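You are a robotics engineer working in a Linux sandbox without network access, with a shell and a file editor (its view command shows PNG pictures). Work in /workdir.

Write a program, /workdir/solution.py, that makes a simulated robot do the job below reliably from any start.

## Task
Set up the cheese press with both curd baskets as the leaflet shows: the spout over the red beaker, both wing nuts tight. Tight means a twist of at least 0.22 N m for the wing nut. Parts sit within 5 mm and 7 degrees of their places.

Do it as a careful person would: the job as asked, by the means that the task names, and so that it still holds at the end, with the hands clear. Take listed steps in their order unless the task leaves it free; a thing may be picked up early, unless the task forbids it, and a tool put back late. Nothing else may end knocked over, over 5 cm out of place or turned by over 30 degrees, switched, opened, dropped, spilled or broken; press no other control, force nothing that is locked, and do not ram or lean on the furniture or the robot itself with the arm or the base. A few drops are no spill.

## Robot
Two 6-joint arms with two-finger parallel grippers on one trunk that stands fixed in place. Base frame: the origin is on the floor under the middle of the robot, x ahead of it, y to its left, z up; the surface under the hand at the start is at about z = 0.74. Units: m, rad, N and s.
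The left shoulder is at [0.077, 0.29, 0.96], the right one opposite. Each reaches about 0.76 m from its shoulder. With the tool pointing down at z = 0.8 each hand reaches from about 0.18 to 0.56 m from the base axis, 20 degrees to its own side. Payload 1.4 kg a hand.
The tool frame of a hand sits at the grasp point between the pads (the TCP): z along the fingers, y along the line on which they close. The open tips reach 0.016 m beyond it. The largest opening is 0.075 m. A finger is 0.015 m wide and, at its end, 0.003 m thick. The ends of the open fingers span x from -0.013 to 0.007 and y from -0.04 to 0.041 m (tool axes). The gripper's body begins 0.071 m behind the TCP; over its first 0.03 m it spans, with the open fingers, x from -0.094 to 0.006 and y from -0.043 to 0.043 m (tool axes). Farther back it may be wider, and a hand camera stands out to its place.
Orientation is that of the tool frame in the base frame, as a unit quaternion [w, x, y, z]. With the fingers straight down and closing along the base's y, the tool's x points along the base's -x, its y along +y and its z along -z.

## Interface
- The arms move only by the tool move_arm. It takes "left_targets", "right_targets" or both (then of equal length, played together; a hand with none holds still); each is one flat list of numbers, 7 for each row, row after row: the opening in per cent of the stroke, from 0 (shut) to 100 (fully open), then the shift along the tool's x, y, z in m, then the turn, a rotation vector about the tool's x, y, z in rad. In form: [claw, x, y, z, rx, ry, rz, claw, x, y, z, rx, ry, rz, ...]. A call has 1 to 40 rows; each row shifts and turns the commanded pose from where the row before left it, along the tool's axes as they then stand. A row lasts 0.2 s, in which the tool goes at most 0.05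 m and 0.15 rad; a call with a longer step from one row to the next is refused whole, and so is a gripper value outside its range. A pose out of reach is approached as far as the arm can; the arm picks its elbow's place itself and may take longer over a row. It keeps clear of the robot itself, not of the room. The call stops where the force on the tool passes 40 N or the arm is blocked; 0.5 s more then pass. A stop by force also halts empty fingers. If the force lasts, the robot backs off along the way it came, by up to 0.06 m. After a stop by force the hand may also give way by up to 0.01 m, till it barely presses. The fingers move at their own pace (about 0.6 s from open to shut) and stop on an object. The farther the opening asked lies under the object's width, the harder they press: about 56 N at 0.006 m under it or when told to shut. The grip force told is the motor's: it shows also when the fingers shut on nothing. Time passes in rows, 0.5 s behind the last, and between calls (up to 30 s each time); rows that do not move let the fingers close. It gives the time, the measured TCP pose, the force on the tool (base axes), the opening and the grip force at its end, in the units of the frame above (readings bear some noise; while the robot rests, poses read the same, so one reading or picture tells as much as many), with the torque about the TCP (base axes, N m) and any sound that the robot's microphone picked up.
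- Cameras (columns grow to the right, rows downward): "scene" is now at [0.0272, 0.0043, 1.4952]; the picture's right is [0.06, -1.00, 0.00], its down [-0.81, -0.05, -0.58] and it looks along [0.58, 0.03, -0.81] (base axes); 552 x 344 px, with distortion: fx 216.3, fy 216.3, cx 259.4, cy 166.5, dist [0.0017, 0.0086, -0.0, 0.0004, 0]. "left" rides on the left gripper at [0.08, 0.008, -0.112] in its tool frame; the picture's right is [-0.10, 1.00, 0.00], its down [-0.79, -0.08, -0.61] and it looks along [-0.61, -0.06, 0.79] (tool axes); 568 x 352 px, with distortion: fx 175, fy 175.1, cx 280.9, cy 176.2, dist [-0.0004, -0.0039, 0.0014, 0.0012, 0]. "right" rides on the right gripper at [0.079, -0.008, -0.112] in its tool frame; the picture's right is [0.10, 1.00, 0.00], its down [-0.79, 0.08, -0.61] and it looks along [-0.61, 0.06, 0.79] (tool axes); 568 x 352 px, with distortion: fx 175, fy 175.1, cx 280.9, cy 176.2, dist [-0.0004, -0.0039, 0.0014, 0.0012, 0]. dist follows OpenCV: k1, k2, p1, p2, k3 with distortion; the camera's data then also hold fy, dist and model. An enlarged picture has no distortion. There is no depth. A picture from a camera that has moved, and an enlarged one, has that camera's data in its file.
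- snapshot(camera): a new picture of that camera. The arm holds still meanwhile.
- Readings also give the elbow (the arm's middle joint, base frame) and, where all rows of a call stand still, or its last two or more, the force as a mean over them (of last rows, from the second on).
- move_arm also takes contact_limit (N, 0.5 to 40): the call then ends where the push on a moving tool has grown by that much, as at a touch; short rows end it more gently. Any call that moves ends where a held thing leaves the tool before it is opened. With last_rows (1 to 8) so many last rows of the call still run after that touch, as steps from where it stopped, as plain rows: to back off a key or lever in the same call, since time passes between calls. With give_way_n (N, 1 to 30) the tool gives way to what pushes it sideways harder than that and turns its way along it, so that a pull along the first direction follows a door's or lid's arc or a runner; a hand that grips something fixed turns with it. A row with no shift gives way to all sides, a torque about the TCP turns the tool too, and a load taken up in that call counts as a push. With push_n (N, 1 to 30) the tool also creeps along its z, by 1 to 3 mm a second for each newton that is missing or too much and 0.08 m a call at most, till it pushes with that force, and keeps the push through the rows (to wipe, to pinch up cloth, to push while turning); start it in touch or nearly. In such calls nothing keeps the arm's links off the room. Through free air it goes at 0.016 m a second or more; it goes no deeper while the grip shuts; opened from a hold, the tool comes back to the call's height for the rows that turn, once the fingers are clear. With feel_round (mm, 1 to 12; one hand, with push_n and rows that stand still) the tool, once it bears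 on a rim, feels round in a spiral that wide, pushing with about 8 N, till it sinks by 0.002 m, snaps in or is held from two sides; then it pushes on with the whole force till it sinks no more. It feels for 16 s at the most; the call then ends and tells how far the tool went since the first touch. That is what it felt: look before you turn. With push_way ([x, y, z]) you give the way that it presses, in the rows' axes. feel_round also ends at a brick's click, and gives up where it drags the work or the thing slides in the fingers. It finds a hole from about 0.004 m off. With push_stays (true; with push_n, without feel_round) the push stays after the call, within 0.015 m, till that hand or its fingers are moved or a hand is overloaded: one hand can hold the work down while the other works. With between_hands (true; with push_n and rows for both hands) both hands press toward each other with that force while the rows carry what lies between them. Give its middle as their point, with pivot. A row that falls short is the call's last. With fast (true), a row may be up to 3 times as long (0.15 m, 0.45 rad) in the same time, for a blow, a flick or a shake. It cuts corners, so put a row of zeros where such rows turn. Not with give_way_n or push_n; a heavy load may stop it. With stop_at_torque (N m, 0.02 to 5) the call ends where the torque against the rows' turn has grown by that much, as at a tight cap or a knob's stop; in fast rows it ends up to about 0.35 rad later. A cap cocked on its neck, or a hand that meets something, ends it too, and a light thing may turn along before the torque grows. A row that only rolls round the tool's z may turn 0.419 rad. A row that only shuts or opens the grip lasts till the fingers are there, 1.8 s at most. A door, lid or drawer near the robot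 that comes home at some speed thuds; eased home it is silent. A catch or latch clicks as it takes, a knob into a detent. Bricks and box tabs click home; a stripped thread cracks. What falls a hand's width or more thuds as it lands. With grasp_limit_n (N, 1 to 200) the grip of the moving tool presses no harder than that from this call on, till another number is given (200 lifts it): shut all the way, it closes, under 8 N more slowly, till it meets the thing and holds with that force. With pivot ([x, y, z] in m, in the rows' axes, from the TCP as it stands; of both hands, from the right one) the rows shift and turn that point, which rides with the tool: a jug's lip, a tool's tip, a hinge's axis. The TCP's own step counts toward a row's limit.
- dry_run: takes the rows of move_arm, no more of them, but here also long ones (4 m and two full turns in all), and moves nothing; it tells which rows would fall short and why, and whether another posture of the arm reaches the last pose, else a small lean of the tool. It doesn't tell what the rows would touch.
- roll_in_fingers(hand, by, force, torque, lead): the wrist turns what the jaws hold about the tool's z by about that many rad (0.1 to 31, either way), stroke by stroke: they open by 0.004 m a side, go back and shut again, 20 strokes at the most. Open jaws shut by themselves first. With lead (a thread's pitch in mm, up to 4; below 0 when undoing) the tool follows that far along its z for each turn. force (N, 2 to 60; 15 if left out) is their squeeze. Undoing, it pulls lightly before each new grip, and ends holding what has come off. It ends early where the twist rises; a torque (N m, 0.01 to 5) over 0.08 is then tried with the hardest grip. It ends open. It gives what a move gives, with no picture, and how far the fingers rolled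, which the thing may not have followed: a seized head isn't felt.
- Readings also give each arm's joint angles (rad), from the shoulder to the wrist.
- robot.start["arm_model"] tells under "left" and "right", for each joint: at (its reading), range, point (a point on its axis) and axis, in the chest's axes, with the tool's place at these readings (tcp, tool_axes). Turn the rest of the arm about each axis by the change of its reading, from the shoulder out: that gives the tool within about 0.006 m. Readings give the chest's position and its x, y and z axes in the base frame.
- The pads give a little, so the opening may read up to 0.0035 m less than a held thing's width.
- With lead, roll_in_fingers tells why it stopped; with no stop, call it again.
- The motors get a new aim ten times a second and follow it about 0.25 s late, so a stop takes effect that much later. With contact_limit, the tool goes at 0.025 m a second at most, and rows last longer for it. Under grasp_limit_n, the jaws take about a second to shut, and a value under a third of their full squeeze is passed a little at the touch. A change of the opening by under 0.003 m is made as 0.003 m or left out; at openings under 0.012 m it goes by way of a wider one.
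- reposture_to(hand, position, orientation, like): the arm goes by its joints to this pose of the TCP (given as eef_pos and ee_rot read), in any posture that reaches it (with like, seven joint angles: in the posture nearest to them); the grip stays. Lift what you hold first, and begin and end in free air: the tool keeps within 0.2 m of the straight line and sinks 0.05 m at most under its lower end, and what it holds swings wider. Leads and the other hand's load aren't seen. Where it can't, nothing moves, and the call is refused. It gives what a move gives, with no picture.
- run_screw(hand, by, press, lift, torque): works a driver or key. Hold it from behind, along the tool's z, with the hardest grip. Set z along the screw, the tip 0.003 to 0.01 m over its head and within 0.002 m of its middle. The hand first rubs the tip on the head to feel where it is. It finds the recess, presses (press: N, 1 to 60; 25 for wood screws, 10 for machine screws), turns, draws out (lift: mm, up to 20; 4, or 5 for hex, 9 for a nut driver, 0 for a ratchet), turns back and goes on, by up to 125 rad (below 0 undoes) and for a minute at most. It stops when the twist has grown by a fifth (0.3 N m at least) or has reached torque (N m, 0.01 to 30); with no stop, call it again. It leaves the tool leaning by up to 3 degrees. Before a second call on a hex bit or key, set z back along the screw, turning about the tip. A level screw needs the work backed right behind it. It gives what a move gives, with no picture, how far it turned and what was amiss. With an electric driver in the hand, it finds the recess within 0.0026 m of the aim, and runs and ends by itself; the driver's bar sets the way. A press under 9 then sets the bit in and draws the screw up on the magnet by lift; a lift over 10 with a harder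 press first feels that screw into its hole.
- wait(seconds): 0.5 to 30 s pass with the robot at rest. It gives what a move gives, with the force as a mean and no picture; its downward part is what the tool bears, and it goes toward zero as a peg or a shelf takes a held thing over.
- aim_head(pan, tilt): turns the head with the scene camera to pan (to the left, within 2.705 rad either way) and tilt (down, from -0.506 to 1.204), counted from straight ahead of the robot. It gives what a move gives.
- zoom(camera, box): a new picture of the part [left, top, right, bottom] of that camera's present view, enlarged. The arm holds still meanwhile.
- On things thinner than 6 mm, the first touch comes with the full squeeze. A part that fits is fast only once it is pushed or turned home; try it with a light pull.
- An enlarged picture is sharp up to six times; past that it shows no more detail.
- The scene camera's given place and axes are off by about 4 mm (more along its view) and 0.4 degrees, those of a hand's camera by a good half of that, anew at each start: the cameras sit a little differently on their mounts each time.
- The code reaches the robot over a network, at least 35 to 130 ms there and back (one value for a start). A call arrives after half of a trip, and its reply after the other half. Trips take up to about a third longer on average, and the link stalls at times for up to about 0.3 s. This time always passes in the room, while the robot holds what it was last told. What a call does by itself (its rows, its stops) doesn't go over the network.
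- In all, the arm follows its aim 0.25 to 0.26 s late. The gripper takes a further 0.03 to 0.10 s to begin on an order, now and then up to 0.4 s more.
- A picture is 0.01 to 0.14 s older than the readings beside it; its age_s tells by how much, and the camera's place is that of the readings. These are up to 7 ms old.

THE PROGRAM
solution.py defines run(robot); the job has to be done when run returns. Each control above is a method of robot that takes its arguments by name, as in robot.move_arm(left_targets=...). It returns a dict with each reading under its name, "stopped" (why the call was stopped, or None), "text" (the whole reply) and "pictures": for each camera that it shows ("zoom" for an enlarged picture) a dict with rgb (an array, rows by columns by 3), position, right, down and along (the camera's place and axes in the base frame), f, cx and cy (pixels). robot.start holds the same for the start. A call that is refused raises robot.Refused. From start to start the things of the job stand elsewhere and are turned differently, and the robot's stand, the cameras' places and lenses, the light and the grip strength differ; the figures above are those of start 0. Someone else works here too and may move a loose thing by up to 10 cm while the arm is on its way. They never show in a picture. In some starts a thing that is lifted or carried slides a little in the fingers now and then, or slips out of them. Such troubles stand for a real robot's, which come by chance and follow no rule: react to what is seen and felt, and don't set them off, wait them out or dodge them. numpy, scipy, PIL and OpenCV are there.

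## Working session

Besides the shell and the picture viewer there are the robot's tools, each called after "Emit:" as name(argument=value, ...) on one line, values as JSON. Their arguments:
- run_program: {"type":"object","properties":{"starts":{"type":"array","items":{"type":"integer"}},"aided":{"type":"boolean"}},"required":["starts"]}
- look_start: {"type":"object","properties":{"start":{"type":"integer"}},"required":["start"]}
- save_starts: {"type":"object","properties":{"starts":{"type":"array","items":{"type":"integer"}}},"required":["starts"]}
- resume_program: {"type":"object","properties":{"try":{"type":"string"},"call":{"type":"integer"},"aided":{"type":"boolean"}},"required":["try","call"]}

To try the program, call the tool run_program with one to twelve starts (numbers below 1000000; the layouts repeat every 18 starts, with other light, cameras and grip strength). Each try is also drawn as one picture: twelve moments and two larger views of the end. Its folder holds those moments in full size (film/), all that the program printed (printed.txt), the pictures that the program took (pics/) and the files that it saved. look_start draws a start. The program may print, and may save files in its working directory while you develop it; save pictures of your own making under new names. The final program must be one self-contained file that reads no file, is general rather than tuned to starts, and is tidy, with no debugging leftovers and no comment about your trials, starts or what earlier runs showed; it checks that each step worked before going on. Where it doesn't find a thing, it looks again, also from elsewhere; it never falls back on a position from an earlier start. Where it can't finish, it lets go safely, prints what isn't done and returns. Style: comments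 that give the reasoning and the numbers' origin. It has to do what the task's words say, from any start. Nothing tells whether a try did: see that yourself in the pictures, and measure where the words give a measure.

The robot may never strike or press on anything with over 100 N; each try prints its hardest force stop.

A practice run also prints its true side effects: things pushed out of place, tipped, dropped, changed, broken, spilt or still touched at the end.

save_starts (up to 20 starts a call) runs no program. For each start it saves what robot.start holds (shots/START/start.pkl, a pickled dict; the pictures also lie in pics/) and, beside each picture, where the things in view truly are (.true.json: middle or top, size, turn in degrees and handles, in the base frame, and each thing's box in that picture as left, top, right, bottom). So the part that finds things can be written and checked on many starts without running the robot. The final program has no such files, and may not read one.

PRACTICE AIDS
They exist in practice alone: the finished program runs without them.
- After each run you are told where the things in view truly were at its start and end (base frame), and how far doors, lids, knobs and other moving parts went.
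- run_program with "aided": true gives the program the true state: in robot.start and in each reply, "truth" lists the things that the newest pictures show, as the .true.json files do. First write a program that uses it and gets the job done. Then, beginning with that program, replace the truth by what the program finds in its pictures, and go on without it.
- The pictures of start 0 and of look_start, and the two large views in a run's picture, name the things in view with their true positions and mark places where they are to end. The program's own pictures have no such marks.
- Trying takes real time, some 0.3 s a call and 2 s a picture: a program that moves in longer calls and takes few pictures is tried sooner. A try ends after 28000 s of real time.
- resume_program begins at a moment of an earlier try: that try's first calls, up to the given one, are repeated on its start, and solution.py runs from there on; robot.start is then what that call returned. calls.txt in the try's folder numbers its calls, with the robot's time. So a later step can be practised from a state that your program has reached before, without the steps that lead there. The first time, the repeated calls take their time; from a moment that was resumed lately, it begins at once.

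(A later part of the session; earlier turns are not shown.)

```bash
cd /workdir; ls src keep tools dev | head -150; wc -l src/*.py
```

```text
dev:
__pycache__
core0.py
data.py
geo2.py
geo_parts.py
geo_press.py
hooks.py
kin0.py
lib.py
p48.py
plan_test.py
press_fit.pkl
t.py
t10.py
t11.py
t12.py
t13.py
t14.py
t15.py
t16.py
t17.py
t18.py
t19.py
t2.py
t20.py
t21.py
t22.py
t23.py
t24.py
t25.py
t26.py
t27.py
t28.py
t29.py
t3.py
t30.py
t31.py
t32.py
t33.py
t4.py
t40.py
t41.py
t42.py
t43.py
t44.py
t45.py
t46.py
t47.py
t49.py
t5.py
t50.py
t51.py
t52.py
t53.py
t6.py
t60.py
t61.py
t62.py
t63.py
t64.py
t7.py
t8.py
t9.py
tray_fits.pkl
truth.py
vis0.py
x_drop.py
x_roll.py

keep:
sol_045.py
sol_049.py
sol_051.py

src:
s0_head.py
s1_geometry.py
s2_shapes.py
s3_belief.py
s4_arm.py
s5_vision.py
s6_world.py
s6x_search.py
s7_grasps.py
s8_swing.py
s9_job.py

tools:
both.sh
build.sh
drops.py
innov.py
ins.py
land.py
lg.sh
mont.py
pics.py
rolled.py
slides.py
stat_place.py
stub_drop.py
stub_fast.py
stub_full.py
sub.py
xd.py
    36 src/s0_head.py
    88 src/s1_geometry.py
   197 src/s2_shapes.py
   126 src/s3_belief.py
   334 src/s4_arm.py
   217 src/s5_vision.py
   279 src/s6_world.py
   205 src/s6x_search.py
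   191 src/s7_grasps.py
   117 src/s8_swing.py
   763 src/s9_job.py
  2553 total
```

```bash
cd /workdir; cat src/s6_world.py
```

```text
# ---------------------------------------------------------------------------- world

FAR = 0.05      # clearances are told apart only up to here
FOUND = 0.4     # a true fit finds 0.55 to 0.95 of a part's edges, a chance one under 0.3


class World:
    """The belief with its members: looking at things, and keeping clear of them."""

    def __init__(self, robot):
        self.robot = robot
        self.belief = Belief()
        self.arms = [Arm(robot, self.belief, side) for side in ('left', 'right')]
        for arm in self.arms:
            arm.camera = Camera(robot, self.belief, robot.start['pictures'][arm.side], arm)
        # With the head set so, the whole table is in view; it stays, so its errors stay too.
        robot.aim_head(pan=0.1, tilt=0.9)
        self.scene = Camera(robot, self.belief, robot.snapshot(camera='scene')['pictures']['scene'])
        self.table = Thing(self.belief, CHASSIS, rise(TABLE))
        self.things, self.troubles = [self.table], 0
        self.missing = [Thing(self.belief, model, np.eye(4))
                        for model, kind in KINDS.items() for _ in range(kind.count)]

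    @contextmanager
    def imagining(self, ghosts):
        things, self.things = self.things, [*self.things, *ghosts]
        try:
            yield
        finally:
            self.things = things

    def lose(self, thing):
        self.things.remove(thing)
        self.missing.append(thing)
        thing.last, thing.vague = thing.pose(), False

    def regain(self, thing):
        self.missing.remove(thing)
        self.things.append(thing)

    def all(self, model):
        return [thing for thing in self.things if thing.model is model]

    def other(self, arm):
        return self.arms[arm is self.arms[0]]

    def hidden(self, points, eye, ignore=(), arms=None):
        """Which points are hidden from the eye, by things or by the arms."""
        hidden = np.zeros(len(points), bool)
        rays = points - eye
        reach = length(rays)
        rays /= reach[:, None]

        def crossed(centres, radii):
            along = (rays @ (centres - eye).T).clip(0, reach[:, None])
            return length(eye + along[..., None] * rays[:, None] - centres) < radii

        for arm in self.arms if arms is None else arms:
            centres, radii = arm.balls(arm.joints, arm.width, LIMBS + SHOULDER)
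            others = length(centres - eye) > 0.04   # not the camera's own case and stalk
            hidden |= crossed(centres[others], radii[others] + 2.5 * MM).any(1)
        for thing in self.things:
            pose, model = thing.pose(), thing.model
            if thing not in ignore and crossed(carry(pose, model.middle)[None], model.radius).any():
                back = inverse(pose)
                hidden |= model.hides(carry(back, points), carry(back, eye))
        return hidden

    def outline(self, camera, thing, picture=None):
        """The thing's edge points in the camera's view or in a picture, and their share of all."""
        pose, eye = thing.pose(), camera.pose()[:3, 3]
        outline = thing.model.outline(carry(inverse(pose), eye), (picture or camera).f)
        points = carry(pose, outline[0])
        if picture:
            seen = picture.inside(picture.project(carry(inverse(camera.pose()), points)))
        else:
            pixels = camera.pixels(points)
            seen = np.all((pixels > 0) & (pixels < camera.size), 1)
        seen[seen] = ~self.hidden(points[seen], eye, [thing])
        return [part[seen][::seen.sum() // 500 + 1] for part in outline], seen.mean()

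    def look(self, camera, things, around=None):
        """Takes one picture of the things, or of the points given, and learns from it.

        Returns each thing's score (the share of its edges found), or None if it is out of view.
        """
        if around is None:
            around = np.concatenate([carry(thing.pose(), self.outline(camera, thing)[0][0])
                                     for thing in things])
        if len(around) < 2:
            return [None] * len(things)
        picture = self.picture(camera, things[0], around)
        if things[0].model is TRAY:
            self.find_spout(picture, things[0])
        return [self.recognise(picture, thing) for thing in things]

    def find_spout(self, picture, tray):
        """Tries other turns, as a fit that mixes up the spout's two walls scores nearly as well.

        The right turn wins by 0.03 or more wherever the spout or its notch is in view.
        """
        tray.loosen(np.diag(sigmas(0, 0, 0, 1.5) ** 2))
        turns, scores = tray.local @ spin(Z, np.r_[0:17:4, -4:-17:-4] * DEG), []
        for tray.local in turns:
            fit = self.fit(picture, tray)
            scores.append(fit.score if fit else 0)
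        tray.local = turns[np.argmax(scores) if max(scores) > scores[0] + 0.025 else 0]

    def picture(self, camera, thing, around):
        """An enlarged picture of these points, with a margin for the doubt about the thing."""
        pixels = camera.pixels(around)
        doubt = self.belief.doubt(camera, thing)
        margin = 3 + 2 * camera.f * np.sqrt(np.trace(doubt[:3, :3])) / length(
            around.mean(0) - camera.pose()[:3, 3])
        return camera.enlarge(pixels.min(0) - margin, pixels.max(0) + margin)

    def fit(self, picture, thing, jolt=0):
        outline, share = self.outline(picture.camera, thing, picture)
        if len(outline[0]) < 18:
            return None
        fit = Fit(picture, self.belief.relative(picture.camera, thing)[0],
                  self.belief.doubt(picture.camera, thing) + jolt, outline, thing.model.rough)
        fit.share = share
        return fit

    def recognise(self, picture, thing):
        """Fits the thing and learns from it.  A clearly better fit farther off means a jolt."""
        fit = self.fit(picture, thing)
        if not fit:
            return None
        # A few points match anywhere, and a rod alone cannot tell a jolt from a flaw in its width.
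        telling = fit.share > 0.15 if thing.model is PRESS else len(fit.points) > 40
        if fit.score < 2 * FOUND and telling:
            jolt = (thing.doubts(4, 4, 7, 7) if thing.parent in self.arms
                    else thing.doubts(1, 1, 1, 1) if thing.parent not in (None, self.table)
                    else thing.rests(4, 5) if thing.model is PRESS else thing.doubts(4, 2, 3, 5))
            jolted = self.fit(picture, thing, jolt)
            if jolted.score > max(fit.score, FOUND) + 0.12:
                thing.loosen(jolt)
                fit = jolted
        if fit.score > FOUND:
            self.belief.fuse(picture.camera, thing, fit.pose, *fit.evidence())
        return fit.score

    def suppose(self, camera, thing, poses, others=(), least=FOUND, share=0):
        """Looks for the thing in several poses on its parent, and then for the others.

        It is found if it has the least score where this share of its edges is in view.
        """
        around = np.concatenate([carry(thing.pose() @ inverse(thing.local) @ pose, thing.model.hull)
                                 for pose in poses])
        picture, first, scores = self.picture(camera, thing, around), thing.local, []
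        for thing.local in poses:
            fit = self.fit(picture, thing)
            possible = (fit and fit.share > share
                        and not self.overlaps(thing, camera.pose() @ fit.pose))
            scores.append(fit.score if possible else 0)
        if max(scores) <= least:
            thing.local = first
            return False
        thing.local = poses[np.argmax(scores)]
        for part in (thing, *others):
            self.recognise(picture, part)
        return True

    def overlaps(self, thing, pose):
        """Whether a good part of the thing would be inside others: then their edges were fitted."""
        others = [other for other in self.things if other is not thing]
        points = carry(pose, thing.model.inside)[:, None]
        return np.mean(self.clearance(points, 0, others) < 0) > 0.25

    def sees(self, camera, thing):
        return (self.look(camera, [thing])[0] or 0) > FOUND

    def confirms(self, arm, thing, share):
        """False if a camera has this share of the thing's edges in view, yet none finds it."""
        missed = False
        for camera in (arm.camera, self.scene):
            score = self.look(camera, [thing])[0]
            if score is not None and score > FOUND:
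                return True
            missed |= score is not None and self.outline(camera, thing)[1] > share
        return not missed

    def clearance(self, centres, radii, things):
        """For each row of balls: the least distance to these things, up to FAR."""
        least = np.full(centres.shape[:-1], FAR) + radii
        for thing in things:
            pose, model = thing.pose(), thing.model
            near = length(centres - carry(pose, model.middle)) < model.radius + least
            if near.any():
                distance = model.distance(carry(inverse(pose), centres[near]))
                least[near] = np.minimum(least[near], distance)
        return (least - radii).min(-1)

    def room(self, arm, joints, width):
        """Clearance of the arm and of what it holds, in each of these postures."""
        centres, radii = arm.balls(joints, width)
        if arm.held:
            load = arm.held.model.hull
            centres = np.concatenate([centres, carry(arm.links(joints)[-1] @ arm.held.local,
                                                     load)], 1)
            radii = np.r_[radii, np.full(len(load), 2 * MM)]
        room = self.clearance(centres, radii, [t for t in self.things if t is not arm.held])
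        # A missing part may stand anywhere; the baskets are the tallest.
        floor = TABLE + (BASKET.height if self.missing else 0)
        room = np.min([room, (centres[..., 2] - radii).min(1) - floor,
                       arm.own_room(joints, width)], 0)
        other = self.other(arm)
        balls = other.balls(other.joints, other.width, LIMBS + SHOULDER)
        for centre, radius in zip(*(part[2 * len(FINGER) - 1::2] for part in balls)):
            if length(centres[:, 0] - centre).min() < 0.45:
                room = np.minimum(room, (length(centres - centre) - radii).min(1) - radius - 0.02)
        return room

    def route(self, arm, goal):
        """Postures from here to the goal and the room at each, by a tree from either end."""
        width = arm.width if arm.held else max(arm.width, arm.opening)
        ends = np.array([arm.aim(), goal])
        end_room = self.room(arm, ends, width)
        lean = tilt(arm.links(ends)[-1] @ arm.held.local).max() if arm.held else None

        def passable(joints):
            # Near the ends there cannot be more room than at them.
            eased = end_room - 2 * MM + 0.12 * travel_cost(joints[:, None], ends)
            good = self.room(arm, joints, width) > np.minimum(wanted * MM, eased.min(1))
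            if arm.held:
                good &= tilt(arm.links(joints)[-1] @ arm.held.local) < lean + 15 * DEG
            return good

        def between(a, b):
            return np.linspace(a, b, int(travel_cost(a, b) / 0.012) + 2)[1:]

        def joined(a, b):
            return passable(between(a, b)[::4]).all() and passable(between(a, b)).all()

        trees = [[ends[0]]], [[ends[1]]]    # each entry is a chain of postures from that end
        for wanted in (25, 25, 18, 12, 12, 8, 8):
            fresh = self.waypoints(arm, ends)
            fresh = fresh[passable(fresh)][:40]
            for node in [goal, *fresh[travel_cost(fresh[:, None], ends).sum(1).argsort()]]:
                chains = []
                for tree in trees:
                    nearest = sorted(tree[1:], key=lambda chain: travel_cost(chain[-1], node))
                    chain = next((c for c in tree[:1] + nearest[:3] if joined(c[-1], node)), None)
                    if chain:
                        tree.append(chain + [node])
                        chains.append(chain)
                if len(chains) == 2:
                    stops = chains[0] + [node] + chains[1][::-1]
                    path = np.concatenate([between(a, b) for a, b in zip(stops, stops[1:])])
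                    return path, self.room(arm, path, width)
        raise Trouble(f'the {arm.side} arm finds no free way')

    def waypoints(self, arm, ends, count=400):
        """Random postures above and between the ends, which keep a load level."""
        tools = arm.links(ends)[-1][RANDOM.integers(2, size=count)]
        places = arm.links(ends[0] + RANDOM.beta(0.4, 0.4, (count, 1)) * (ends[1] - ends[0]))[-1]
        scatter = RANDOM.uniform(0, 1, count) ** 1.5
        tools = spin(Z, RANDOM.normal(0, 1.2 * scatter)) @ tools
        if not arm.held:
            tools = tools @ spin(Y, RANDOM.normal(0, 0.6 * scatter))
        tools[:, :3, 3] = places[:, :3, 3] + RANDOM.normal(0, 0.1, (count, 3)) * scatter[:, None]
        tools[:, 2, 3] += RANDOM.uniform(0, 0.25, count)
        # From a tight place the way out is mostly straight up, or straight back.
        steps, at = RANDOM.uniform(0.01, 0.05) * np.arange(1, 5)[:, None], arm.links(ends)[-1]
        joints = arm.solve(np.concatenate([*rise(steps) @ at, *at @ rise(-steps), tools]))
        return joints[leeway(joints) > 0.02]

    def travel(self, arm, goal):
        """Takes the arm to a tool pose or to joint readings, slower where there is less room."""
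        goal = arm.reach(goal) if np.ndim(goal) == 2 else np.asarray(goal, float)
        arm.lead[:] = 0
        path, room = self.route(arm, goal)
        # The arm cuts corners by about a third of a row, as it follows 0.25 s late.
        arm.follow(path, np.clip(0.8 * room, 8 * MM, 30 * MM if arm.held else 40 * MM))
```

```bash
cd /workdir; cat src/s6x_search.py; cat src/s5_vision.py
```

```text
# ---------------------------------------------------------------------------- search
# A part is first guessed by its tint, then proved by its edges in an enlarged picture.

# Each tint is log(red / green) and log(green / blue), less the blue table's, which takes out the
# light's colour.  The parts are of two woods.
BLUE, PALE, WOOD, BRASS, RED, UNSEEN = 1, 2, 4, 8, 16, 32   # bits, as a pixel may have two
TINTS = [(BLUE, (0, 0)), (PALE, (0.22, 0.3)), (WOOD, (0.36, 0.56)), (WOOD, (0.53, 0.73)),
         (BRASS, (0.43, 1.1)), (RED, (0.8, 0.2))]


class Kind:
    """What to search for: so many of a model, of this tint, alike after a turn by period.

    marks are the points that have to show the tint, and in_view is the share of them that leaves
    its turn beyond doubt.  rests are the ways that it may rest (degrees about its x), and levels
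    (mm) the heights that it may rest at.  A rival is a part that could pass for it.  Where the
    part is thin, its tint may blur with the table's into another, the fringe.
    """

    def __init__(self, model, count, tint, period, in_view=0.6, marks=None, rests=(0,),
                 levels=(0,), rival=None, fringe=0):
        self.model, self.count, self.tint, self.in_view = model, count, tint, in_view
        self.rival, self.fringe, self.small = rival, fringe, int(len(levels) > 1)
        self.marks = model.inside if marks is None else marks
        self.points = np.concatenate([model.inside[:50], self.marks[-50:]])
        turns = spin(Z, np.arange(0, max(period, 1), 15) * DEG)
        poses = np.concatenate([turns[:1 if model.round and not rest else None]
                                @ spin(X, rest * DEG) for rest in rests])
        foot = carry(poses, model.core) * [1, 1, 0]
        foot[:, 2] = carry(poses, model.hull)[..., 2].min(1) * (tilt(poses) > 1)
        self.poses, self.levels = shift(-foot) @ poses, TABLE + np.multiply(levels, MM)
        self.spacing = np.clip(length(model.inside[:, :2]).max() / 10, 2 * MM, 10 * MM)
        around = model.middle + RANDOM.uniform(-1.6, 1.6, (4000, 3)) * model.radius
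        self.around = around[abs(model.distance(around) - 3 * self.spacing) < 1.5 * self.spacing]


# In the order of search: a part that could pass for another comes after it, as does a part that
# may lie on another.  A nut stands, lies on its hub, or leans from its hub onto both wings.
SMALL = (0, 8, 16, PLINTH, 204)     # the table, the parts board, its rails, the press, its bar
# Where the washers would show if the board were the other way round.
BARE = np.concatenate([WASHER.inside[:25] + [0, -y * MM, 0.01] for y in RAILS])
KINDS = {kind.model: kind for kind in (
    Kind(PRESS, 1, WOOD, 360), Kind(LEAFLET, 1, PALE, 360), Kind(BASKET, 2, PALE, 0),
    Kind(TRAY, 1, PALE, 360, in_view=0.7, marks=Model('spout', SPOUT).inside),
    Kind(PLATE, 1, PALE, 0), Kind(BAR, 1, WOOD, 180, rival=BOARD),
    Kind(FOLLOWER, 2, WOOD, 0), Kind(BOARD, 1, WOOD, 360, marks=BARE), Kind(BEAKER, 1, RED, 0),
    Kind(WASHER, 2, PALE, 0, levels=SMALL),
    Kind(NUT, 2, BRASS, 360, in_view=0.8, rests=(0, 90, 118), levels=SMALL, fringe=WOOD))}
# After a fall, these two may lie on their sides, from where their usual grasps can right them.
TOPPLED = {model: Kind(model, 0, KINDS[model].tint, 360, rests=(0, 90), levels=(0, PLINTH))
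           for model in (BEAKER, BASKET)}


class Search:
    """Searches one camera's whole view."""

    def __init__(self, world, camera, zoom):
        self.world, self.camera = world, camera
        self.picture = camera.panorama(zoom)
        logs = np.log(self.picture.smooth + 2)
        tints = logs[..., :2] - logs[..., 1:]
        bluish = tints[::4, ::4].reshape(-1, 2)
        tints -= np.median([(-0.15, -0.17), *bluish[bluish.sum(1) < -0.1]], 0)
        names, palette = zip(*TINTS)
        tints = np.uint8(names)[np.array([length(row[:, None] - palette).argmin(1)
                                          for row in tints])]
        # Glare washes a tint out, so there it may also be the next richer one.
        glare = (self.picture.smooth.max(-1) > 240) & (tints & (PALE | WOOD) > 0)
        tints[glare] |= tints[glare] << 1
        blue = cv2.erode(np.uint8(tints == BLUE), np.ones((9, 9)))
        self.table = np.zeros_like(blue)
        if blue.any():
            cv2.fillConvexPoly(self.table, cv2.convexHull(cv2.findNonZero(blue)), 1)
        parts = [thing for thing in world.things if thing is not world.table]
        tints[self.mask(lambda points, eye: world.hidden(points, eye, parts), 2)] = UNSEEN
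        self.tints = tints, tints.copy()    # for the large parts and for the small ones
        for thing in parts:
            self.strike_out(thing)

    def behind(self, pixels, level):
        """The points at this level that lie behind the pixels, 1.6 m off at most."""
        rays = np.insert((pixels - self.picture.centre) / self.picture.f, 2, 1, -1)
        pose = self.camera.pose()
        rays, drop = rays @ pose[:3, :3].T / length(rays)[..., None], level - pose[2, 3]
        return pose[:3, 3] + rays * drop / np.minimum(rays[..., 2:], drop / 1.6)

    def mask(self, hides, margin=1):
        """The pixels where the table is hidden, with a margin of so many times 5 pixels."""
        grid = np.stack(np.meshgrid(*[np.arange(2, size, 5) for size in self.picture.size]), -1)
        eye = self.camera.pose()[:3, 3]
        coarse = np.uint8([hides(row, eye) for row in self.behind(grid, TABLE)])
        coarse = cv2.dilate(coarse, None, iterations=margin)
        return cv2.resize(coarse, self.table.shape[::-1], interpolation=cv2.INTER_NEAREST) > 0

    def strike_out(self, thing):
        """A known thing tells nothing more, but small parts may still lie on a wooden base."""
        back, model = inverse(thing.pose()), thing.model
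        mask = self.mask(lambda points, eye: model.hides(carry(back, points), carry(back, eye)))
        large, small = self.tints
        large[mask] = UNSEEN
        if model in (PRESS, BOARD, BAR):
            small[mask & (small & (PALE | WOOD) == WOOD)] = BLUE
        else:
            small[mask] = UNSEEN

    def pixels(self, points):
        return self.picture.project(carry(inverse(self.camera.pose()), points))

    def tints_at(self, kind, points):
        """The tints that the points show, and which of them are the kind's own."""
        pixels = self.pixels(points)
        x, y = np.moveaxis(np.rint(pixels).astype(int).clip(0, self.picture.size - 1), -1, 0)
        tints = np.where(self.picture.inside(pixels, 0), self.tints[kind.small][y, x], UNSEEN)
        return tints, tints & (kind.tint | kind.fringe) > 0

    def merits(self, kind, pose, places):
        """Up to 1 where the part, shifted there, shows its tint with the table's all round it."""
        tints, own = self.tints_at(kind, places[:, None] + carry(pose, kind.points))
        merits = own.mean(1) + 0.4 * (tints == UNSEEN).mean(1)
        fair = (merits > 0.4) & own.any(1)
        if fair.any():
            eye = carry(inverse(pose), self.camera.pose()[:3, 3] - places[fair].mean(0))
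            around = kind.around[~kind.model.hides(kind.around, eye)
                                 & ~kind.model.hides(kind.around, 2 * kind.model.middle - eye)]
            tints, own = self.tints_at(kind, places[fair, None] + carry(pose, around[:80]))
            merits[fair] -= 0.5 * own.mean(1) + 0.1 * (tints != BLUE).mean(1)
        return merits * fair

    def guesses(self, kind):
        """Poses on a grid near the tint, best first, with their merits and their levels."""
        world = self.world
        near = cv2.dilate(self.tints[kind.small] & kind.tint, np.ones((9, 9))) * self.table
        rows = [np.zeros((0, 5))]   # the merit, the turn's number and the place
        for level in kind.levels:
            cells = np.rint(self.behind(np.argwhere(near)[:, ::-1], level) / kind.spacing)
            cells = np.unique(cells[:, 0] + 1j * cells[:, 1]) * kind.spacing
            places = np.stack([cells.real, cells.imag, np.full(len(cells), level)], 1)
            if level > TABLE:   # there has to be a top face to rest on
                under, over = (world.clearance(places[:, None] + [0, 0, z], 0, world.things)
                               for z in (-4 * MM, 10 * MM))
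                places = places[(under < 0) & (over > 8 * MM)]
            for some in np.array_split(places, len(places) // 2000 + 1):
                for number, pose in enumerate(kind.poses):
                    merits = self.merits(kind, pose, some)
                    rows.append(np.c_[merits, [number] * len(some), some][merits > 0.4])
        rows = np.concatenate(rows)
        rows = rows[np.argsort(-rows[:, 0])[:20000]]
        return shift(rows[:, 2:]) @ kind.poses[rows[:, 1].astype(int)], rows[:, 0], rows[:, 4]

    def leads(self, kind):
        """For each likely place, best first: its best poses, one for each turn."""
        poses, merits, feet = self.guesses(kind)
        middles = self.behind(self.pixels(carry(poses, kind.model.core)), TABLE)
        leads, least = [], 0.7 * merits.max(initial=0) * (not kind.small)
        while len(poses) and merits[0] > least and len(leads) < 4 + 4 * kind.small:
            apart = length(middles - middles[0]) / kind.spacing
            # Along a line of sight, a part rests on the first top face that there is.
            rival = (apart < 8) & (merits > merits[0] - 0.15)
            near = poses[(apart < 8) & (feet > feet[rival].max() - 4 * MM)]
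            firsts = np.unique(near[:, :3, :3].round(2) + 0, axis=0, return_index=True)[1]
            leads.append(near[np.sort(firsts)[:10]])
            poses, merits, feet, middles = (part[apart > 12]
                                            for part in (poses, merits, feet, middles))
        return leads

    def suppose(self, thing, pose):
        thing.put(None, pose, np.zeros((6, 6)))
        thing.loosen(thing.rests(KINDS[thing.model].spacing / MM + 1, 9))

    def trial(self, thing, kind, picture, pose):
        """Fits the thing near the pose.  Returns the fit's worth, whether it is proof, and more."""
        self.suppose(thing, pose)
        fit = self.world.fit(picture, thing)
        if not fit:
            return 0, False, pose, None
        seen = self.camera.pose() @ fit.pose
        worth = fit.score + self.merits(kind, seen, np.zeros((1, 3)))[0]
        tints, own = self.tints_at(kind, carry(seen, kind.marks))
        # True finds reach 1.35 to 1.95 in edges and tints together, others 1.15.
        return worth, (fit.score > FOUND + 0.1 and worth > 1.2 and own.mean() > 0.5
                       and np.mean(tints != UNSEEN) > kind.in_view), pose, fit

    def find(self, thing, kind):
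        """Puts a missing thing into the world if it is found; else returns where it might be."""
        world, trials = self.world, []
        leads = self.leads(kind)
        for poses in leads:
            pixels = self.camera.pixels(carry(poses[0], kind.model.hull * 1.3))
            picture = self.camera.enlarge(pixels.min(0) - 4, pixels.max(0) + 4)
            rivals = [self.trial(rival, KINDS[kind.rival], picture, poses[0] @ spin(Z, turn))[0]
                      for rival in world.missing if rival.model is kind.rival
                      for turn in (90 * DEG, 270 * DEG)]
            trials += [trial for trial in (self.trial(thing, kind, picture, pose) for pose in poses)
                       if trial[0] > max(rivals, default=0)]
            if kind.small and any(proved and worth > 1.4 for worth, proved, *_ in trials):
                break
        _, proved, pose, fit = max(trials, key=lambda trial: trial[0], default=[False] * 4)
        if not proved:
            return [carry(poses[0], kind.model.core) for poses in leads]
        self.suppose(thing, pose)
        thing.loosen(thing.rests(30, 30))
        world.belief.fuse(self.camera, thing, fit.pose, *fit.evidence())
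        world.regain(thing)
        self.strike_out(thing)
        return []
# ---------------------------------------------------------------------------- vision

DIRECTIONS = 8      # edge directions that the rough search tells apart


def camera_pose(data):
    pose = shift(data['position'])
    axes = np.array([data['right'], data['down'], data['along']], float).T
    pose[:3, :3] = Rotation.from_matrix(axes).as_matrix()
    return pose


class Camera(Frame):
    """The scene camera, or the one on an arm.  The mounts' doubts are those of the task."""

    def __init__(self, robot, belief, data, arm=None):
        self.robot, self.arm = robot, arm
        self.name = arm.side if arm else 'scene'
        self.f, self.centre = data['f'], np.array([data['cx'], data['cy']])
        self.size = np.array(data['rgb'].shape[1::-1])
        if arm:
            self.mount = (shift([0.0795, 0.00777 * arm.sign, -0.112])
                          @ spin(Z, (90 + 5.58 * arm.sign) * DEG) @ spin(X, -37.73 * DEG))
            # The pictures' places and the tool's readings differ by a constant millimetre.
            self.bias = shift((arm.reading @ self.mount - camera_pose(data))[:3, 3])
            super().__init__(belief, arm, self.mount, sigmas(2, 3, 0.25, 0.25))
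        else:
            super().__init__(belief, None, camera_pose(data), sigmas(4, 6, 0.4, 0.4))

    def pixels(self, points):
        """Where points of the base frame lie in the plain view; those behind it lie far off."""
        local = carry(inverse(self.pose()), points)
        return self.f * local[..., :2] / local[..., 2:].clip(0.01) + self.centre

    def enlarge(self, low, high):
        """A picture of the view's part between these pixels, as large as is still of use."""
        least = 1 / 4 if self.arm else 1 / 6
        low, high = np.clip([low, high], 0, self.size)
        half = self.size * np.clip(((high - low) / self.size).max(), least, 1) / 2
        middle = np.clip((low + high) / 2, half, self.size - half)
        corners = [int(round(value)) for value in (*(middle - half), *(middle + half))]
        for _ in range(3):
            data = self.robot.zoom(camera=self.name, box=corners)['pictures']['zoom']
            if not self.arm:
                break
            before = self.pose()
            self.arm.stand_at(self.bias @ camera_pose(data) @ inverse(self.mount))
            # A picture is older than the place that it tells, so the arm has to be at rest.
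            if length(gap(before, self.pose())[:3]) < 0.6 * MM:
                break
            self.arm.read(self.robot.wait(seconds=0.5))
        return Picture(self, data['rgb'], data['f'], (data['cx'], data['cy']))

    def panorama(self, zoom):
        """The whole view as one picture, put together from zoom by zoom enlarged ones."""
        f, centre, step = zoom * self.f, zoom * self.centre, self.size / zoom
        rgb = np.zeros((*zoom * self.size[::-1], 3), np.uint8)
        for corner in np.array(list(np.ndindex(zoom, zoom))) * step:
            tile = self.enlarge(corner - 2, corner + step + 2)
            scale = f / tile.f
            warp = np.column_stack([np.eye(2) * scale, centre - tile.centre * scale])
            cv2.warpAffine(tile.rgb, warp, rgb.shape[1::-1], rgb, borderMode=cv2.BORDER_TRANSPARENT)
        return Picture(self, rgb, f, centre)


class Picture:
    """An undistorted picture, with the edge measures that fitting needs."""

    def __init__(self, camera, rgb, f, centre):
        self.camera, self.rgb, self.f, self.centre = camera, rgb, f, np.array(centre)
        self.size = np.array(rgb.shape[1::-1])
        self.smooth = cv2.GaussianBlur(rgb.astype(np.float32), (0, 0), 0.8)
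        self.pyramid = []

    def slope(self, *order):
        return cv2.Sobel(self.smooth, -1, *order, scale=1 / 8)

    @cached_property
    def knee(self):
        """An edge counts half where its slope is three times the picture's usual one."""
        return max(3, 3 * np.median(length(self.slope(1, 0)[::4, ::4])))

    def project(self, points):
        """Pixels of points that are given in the camera's axes."""
        return self.f * points[..., :2] / points[..., 2:].clip(0.01) + self.centre

    def inside(self, pixels, border=4):
        return np.all((pixels > border) & (pixels < self.size - 1 - border), -1)

    def strength(self, slope):
        return slope ** 2 / (slope ** 2 + self.knee ** 2)

    def edge_map(self, level):
        """For each direction: the strongest edge across it within 2 ** level pixels or so."""
        if not self.pyramid:
            dx, dy = self.slope(1, 0), self.slope(0, 1)
            xx, xy, yy = (np.einsum('...i,...i->...', a, b) for a, b in ((dx, dx), (dx, dy),
                                                                          (dy, dy)))
            power = self.strength(np.sqrt(xx + yy))
            normal = np.arctan2(2 * xy, xx - yy) / 2
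            self.pyramid.append(np.stack([
                power * np.cos(normal - np.float32(k * np.pi / DIRECTIONS)) ** 6
                for k in range(DIRECTIONS)], -1))
        while len(self.pyramid) <= level:
            self.pyramid.append(cv2.dilate(self.pyramid[-1], np.ones((3, 3)))[::2, ::2].copy())
        return cv2.GaussianBlur(self.pyramid[level], (3, 3), 0)

    def nearest_edges(self, pixels, normals, reach):
        """How far along each normal the best edge lies, and how strong it is."""
        steps = np.arange(-reach - 1, reach + 1.1, 0.5)
        profile = 0
        for aside in (-1.5, 0, 1.5):
            grid = ((pixels + aside * normals[:, ::-1] * [1, -1])[:, None]
                    + steps[:, None] * normals[:, None]).astype(np.float32)
            profile = profile + cv2.remap(self.smooth, grid, None, cv2.INTER_LINEAR,
                                          borderMode=cv2.BORDER_REPLICATE) / 3
        slope = length(profile[:, 2:] - profile[:, :-2])
        before, here, after, steps = slope[:, :-2], slope[:, 1:-1], slope[:, 2:], steps[2:-2]
        peaks = (here >= before) & (here > after)
        merit = peaks * np.sqrt(here.clip(0, 8 * self.knee)) * np.exp(-(steps / reach) ** 2)
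        best = np.arange(len(pixels)), merit.argmax(1)
        curve = np.minimum(before[best] - 2 * here[best] + after[best], -1e-6)
        offset = steps[best[1]] + (0.25 * (before[best] - after[best]) / curve).clip(-0.5, 0.5)
        return offset, self.strength(here[best]) * peaks[best]


class Fit:
    """Fits a model's visible edge points to a picture, near an expected pose."""

    def __init__(self, picture, expected, doubt, outline, rough):
        self.picture, self.expected = picture, expected
        self.doubt = doubt + np.eye(6) * 1e-12
        self.prior = np.linalg.inv(self.doubt)
        self.points, self.tangents, self.edges = outline
        self.distance = np.median(carry(expected, self.points)[:, 2])
        # The edges' places are good to under a pixel, the model only to its roughness.
        self.blur = np.hypot(0.6, rough * picture.f / self.distance)
        trials = [self.refine(pose) for pose in self.rough_poses()]
        _, self.score, self.pose = max(trials, key=lambda trial: trial[0])

    def linearise(self, pose):
        """The points' pixels, the edges' normals, and the pixels' change for a small step."""
        local = carry(pose, self.points)
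        pixels = self.picture.project(local)
        slope = np.concatenate([np.broadcast_to(np.eye(2), (len(local), 2, 2)),
                                -local[:, :2, None] / local[:, 2:, None]], 2)
        slope = (slope * (self.picture.f / local[:, 2:, None])) @ pose[:3, :3]
        along = (slope @ self.tangents[..., None])[..., 0]
        normals = along[:, ::-1] * [-1, 1] / (length(along)[:, None] + 1e-9)
        return pixels, normals, np.concatenate([slope, np.cross(self.points[:, None], slope)], 2)

    def rough_poses(self):
        """Draws poses from the doubt and narrows them down on ever finer edge maps."""
        pixels, normals, moves = (part[::len(self.points) // 120 + 1]
                                  for part in self.linearise(self.expected))
        across = np.einsum('ni,nij->nj', normals, moves)
        stiffness = across.T @ across / len(across)
        direction = np.round(np.arctan2(normals[:, 1], normals[:, 0]) * DIRECTIONS / np.pi)
        spread = np.sqrt(np.trace(stiffness @ self.doubt))
        steps = np.zeros((1, 6))
        scatter = 2 * self.doubt
        for level in range(int(np.clip(np.log2(spread / 3 + 1e-9), 0, 4)), -1, -1):
            fresh = RANDOM.normal(size=(1500, 6)) @ np.linalg.cholesky(scatter).T
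            steps = np.concatenate([steps, steps[np.arange(1500) % len(steps)] + fresh])
            strengths = self.picture.edge_map(level)
            at = np.rint((pixels + np.einsum('nij,kj->kni', moves, steps, optimize=True))
                         / 2 ** level).astype(int).clip(0, np.array(strengths.shape[1::-1]) - 1)
            merit = strengths[at[..., 1], at[..., 0], direction.astype(int) % DIRECTIONS].mean(1)
            ranked = steps[np.argsort(self.penalty(steps) - merit)[:300]]
            kept = []
            while len(ranked) and len(kept) < (12 if level else 5):
                kept.append(ranked[0])
                apart = ranked - ranked[0]
                ranked = ranked[((apart @ stiffness) * apart).sum(1) > (1.5 * 2 ** level) ** 2]
            steps = np.array(kept)
            scatter = np.linalg.inv(self.prior / 2 + stiffness / (0.8 * 2 ** level) ** 2)
        return self.expected @ nudge(np.concatenate([steps, np.zeros((1, 6))]))

    def penalty(self, steps):
        """A pose five standard deviations off has to match a twentieth of its edges better."""
        return 0.002 * ((steps @ self.prior) * steps).sum(-1)

    def residuals(self, pose, reach):
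        pixels, normals, moves = self.linearise(pose)
        offset, strength = self.picture.nearest_edges(pixels, normals, reach)
        return np.einsum('ni,nij->nj', normals, moves), offset, strength

    def refine(self, pose):
        for reach in (5, 4, 3, 3):
            jacobian, offset, strength = self.residuals(pose, reach)
            so_far, step = gap(self.expected, pose), np.zeros(6)
            for _ in range(4):
                miss = (offset - jacobian @ step) / (self.blur * reach / 3)
                weighted = jacobian.T * (strength / (1 + miss ** 2) ** 1.5)
                step = np.linalg.solve(weighted @ jacobian + self.prior,
                                       weighted @ offset - self.prior @ so_far)
            pose = pose @ nudge(step)
        score = np.mean(strength * np.exp(-0.5 * ((offset - jacobian @ step) / self.blur) ** 2))
        return score - self.penalty(gap(self.expected, pose)), score, pose

    def evidence(self):
        """Information and pull at the fitted pose.

        Each edge as a whole may lie off by the blur, and no fit is trusted below 0.1 mm and
        0.1 degrees; without that, hundreds of points would claim far too much.
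        """
        jacobian, offset, strength = self.residuals(self.pose, 3)
        weight = strength / (1 + (offset / self.blur) ** 2) ** 1.5 / 0.6 ** 2
        both = np.column_stack([jacobian, offset])
        member = self.edges == np.unique(self.edges)[:, None]
        sums = member @ (both * weight[:, None])
        normal = (both.T * weight) @ both - sums.T / (member @ weight + 2 / self.blur ** 2) @ sums
        floor = np.diag(sigmas(0.1, 0.1, 0.1, 0.1) ** 2)
        capped = np.linalg.solve(np.eye(6) + normal[:6, :6] @ floor, normal[:6])
        return capped[:, :6], capped[:, 6]
```

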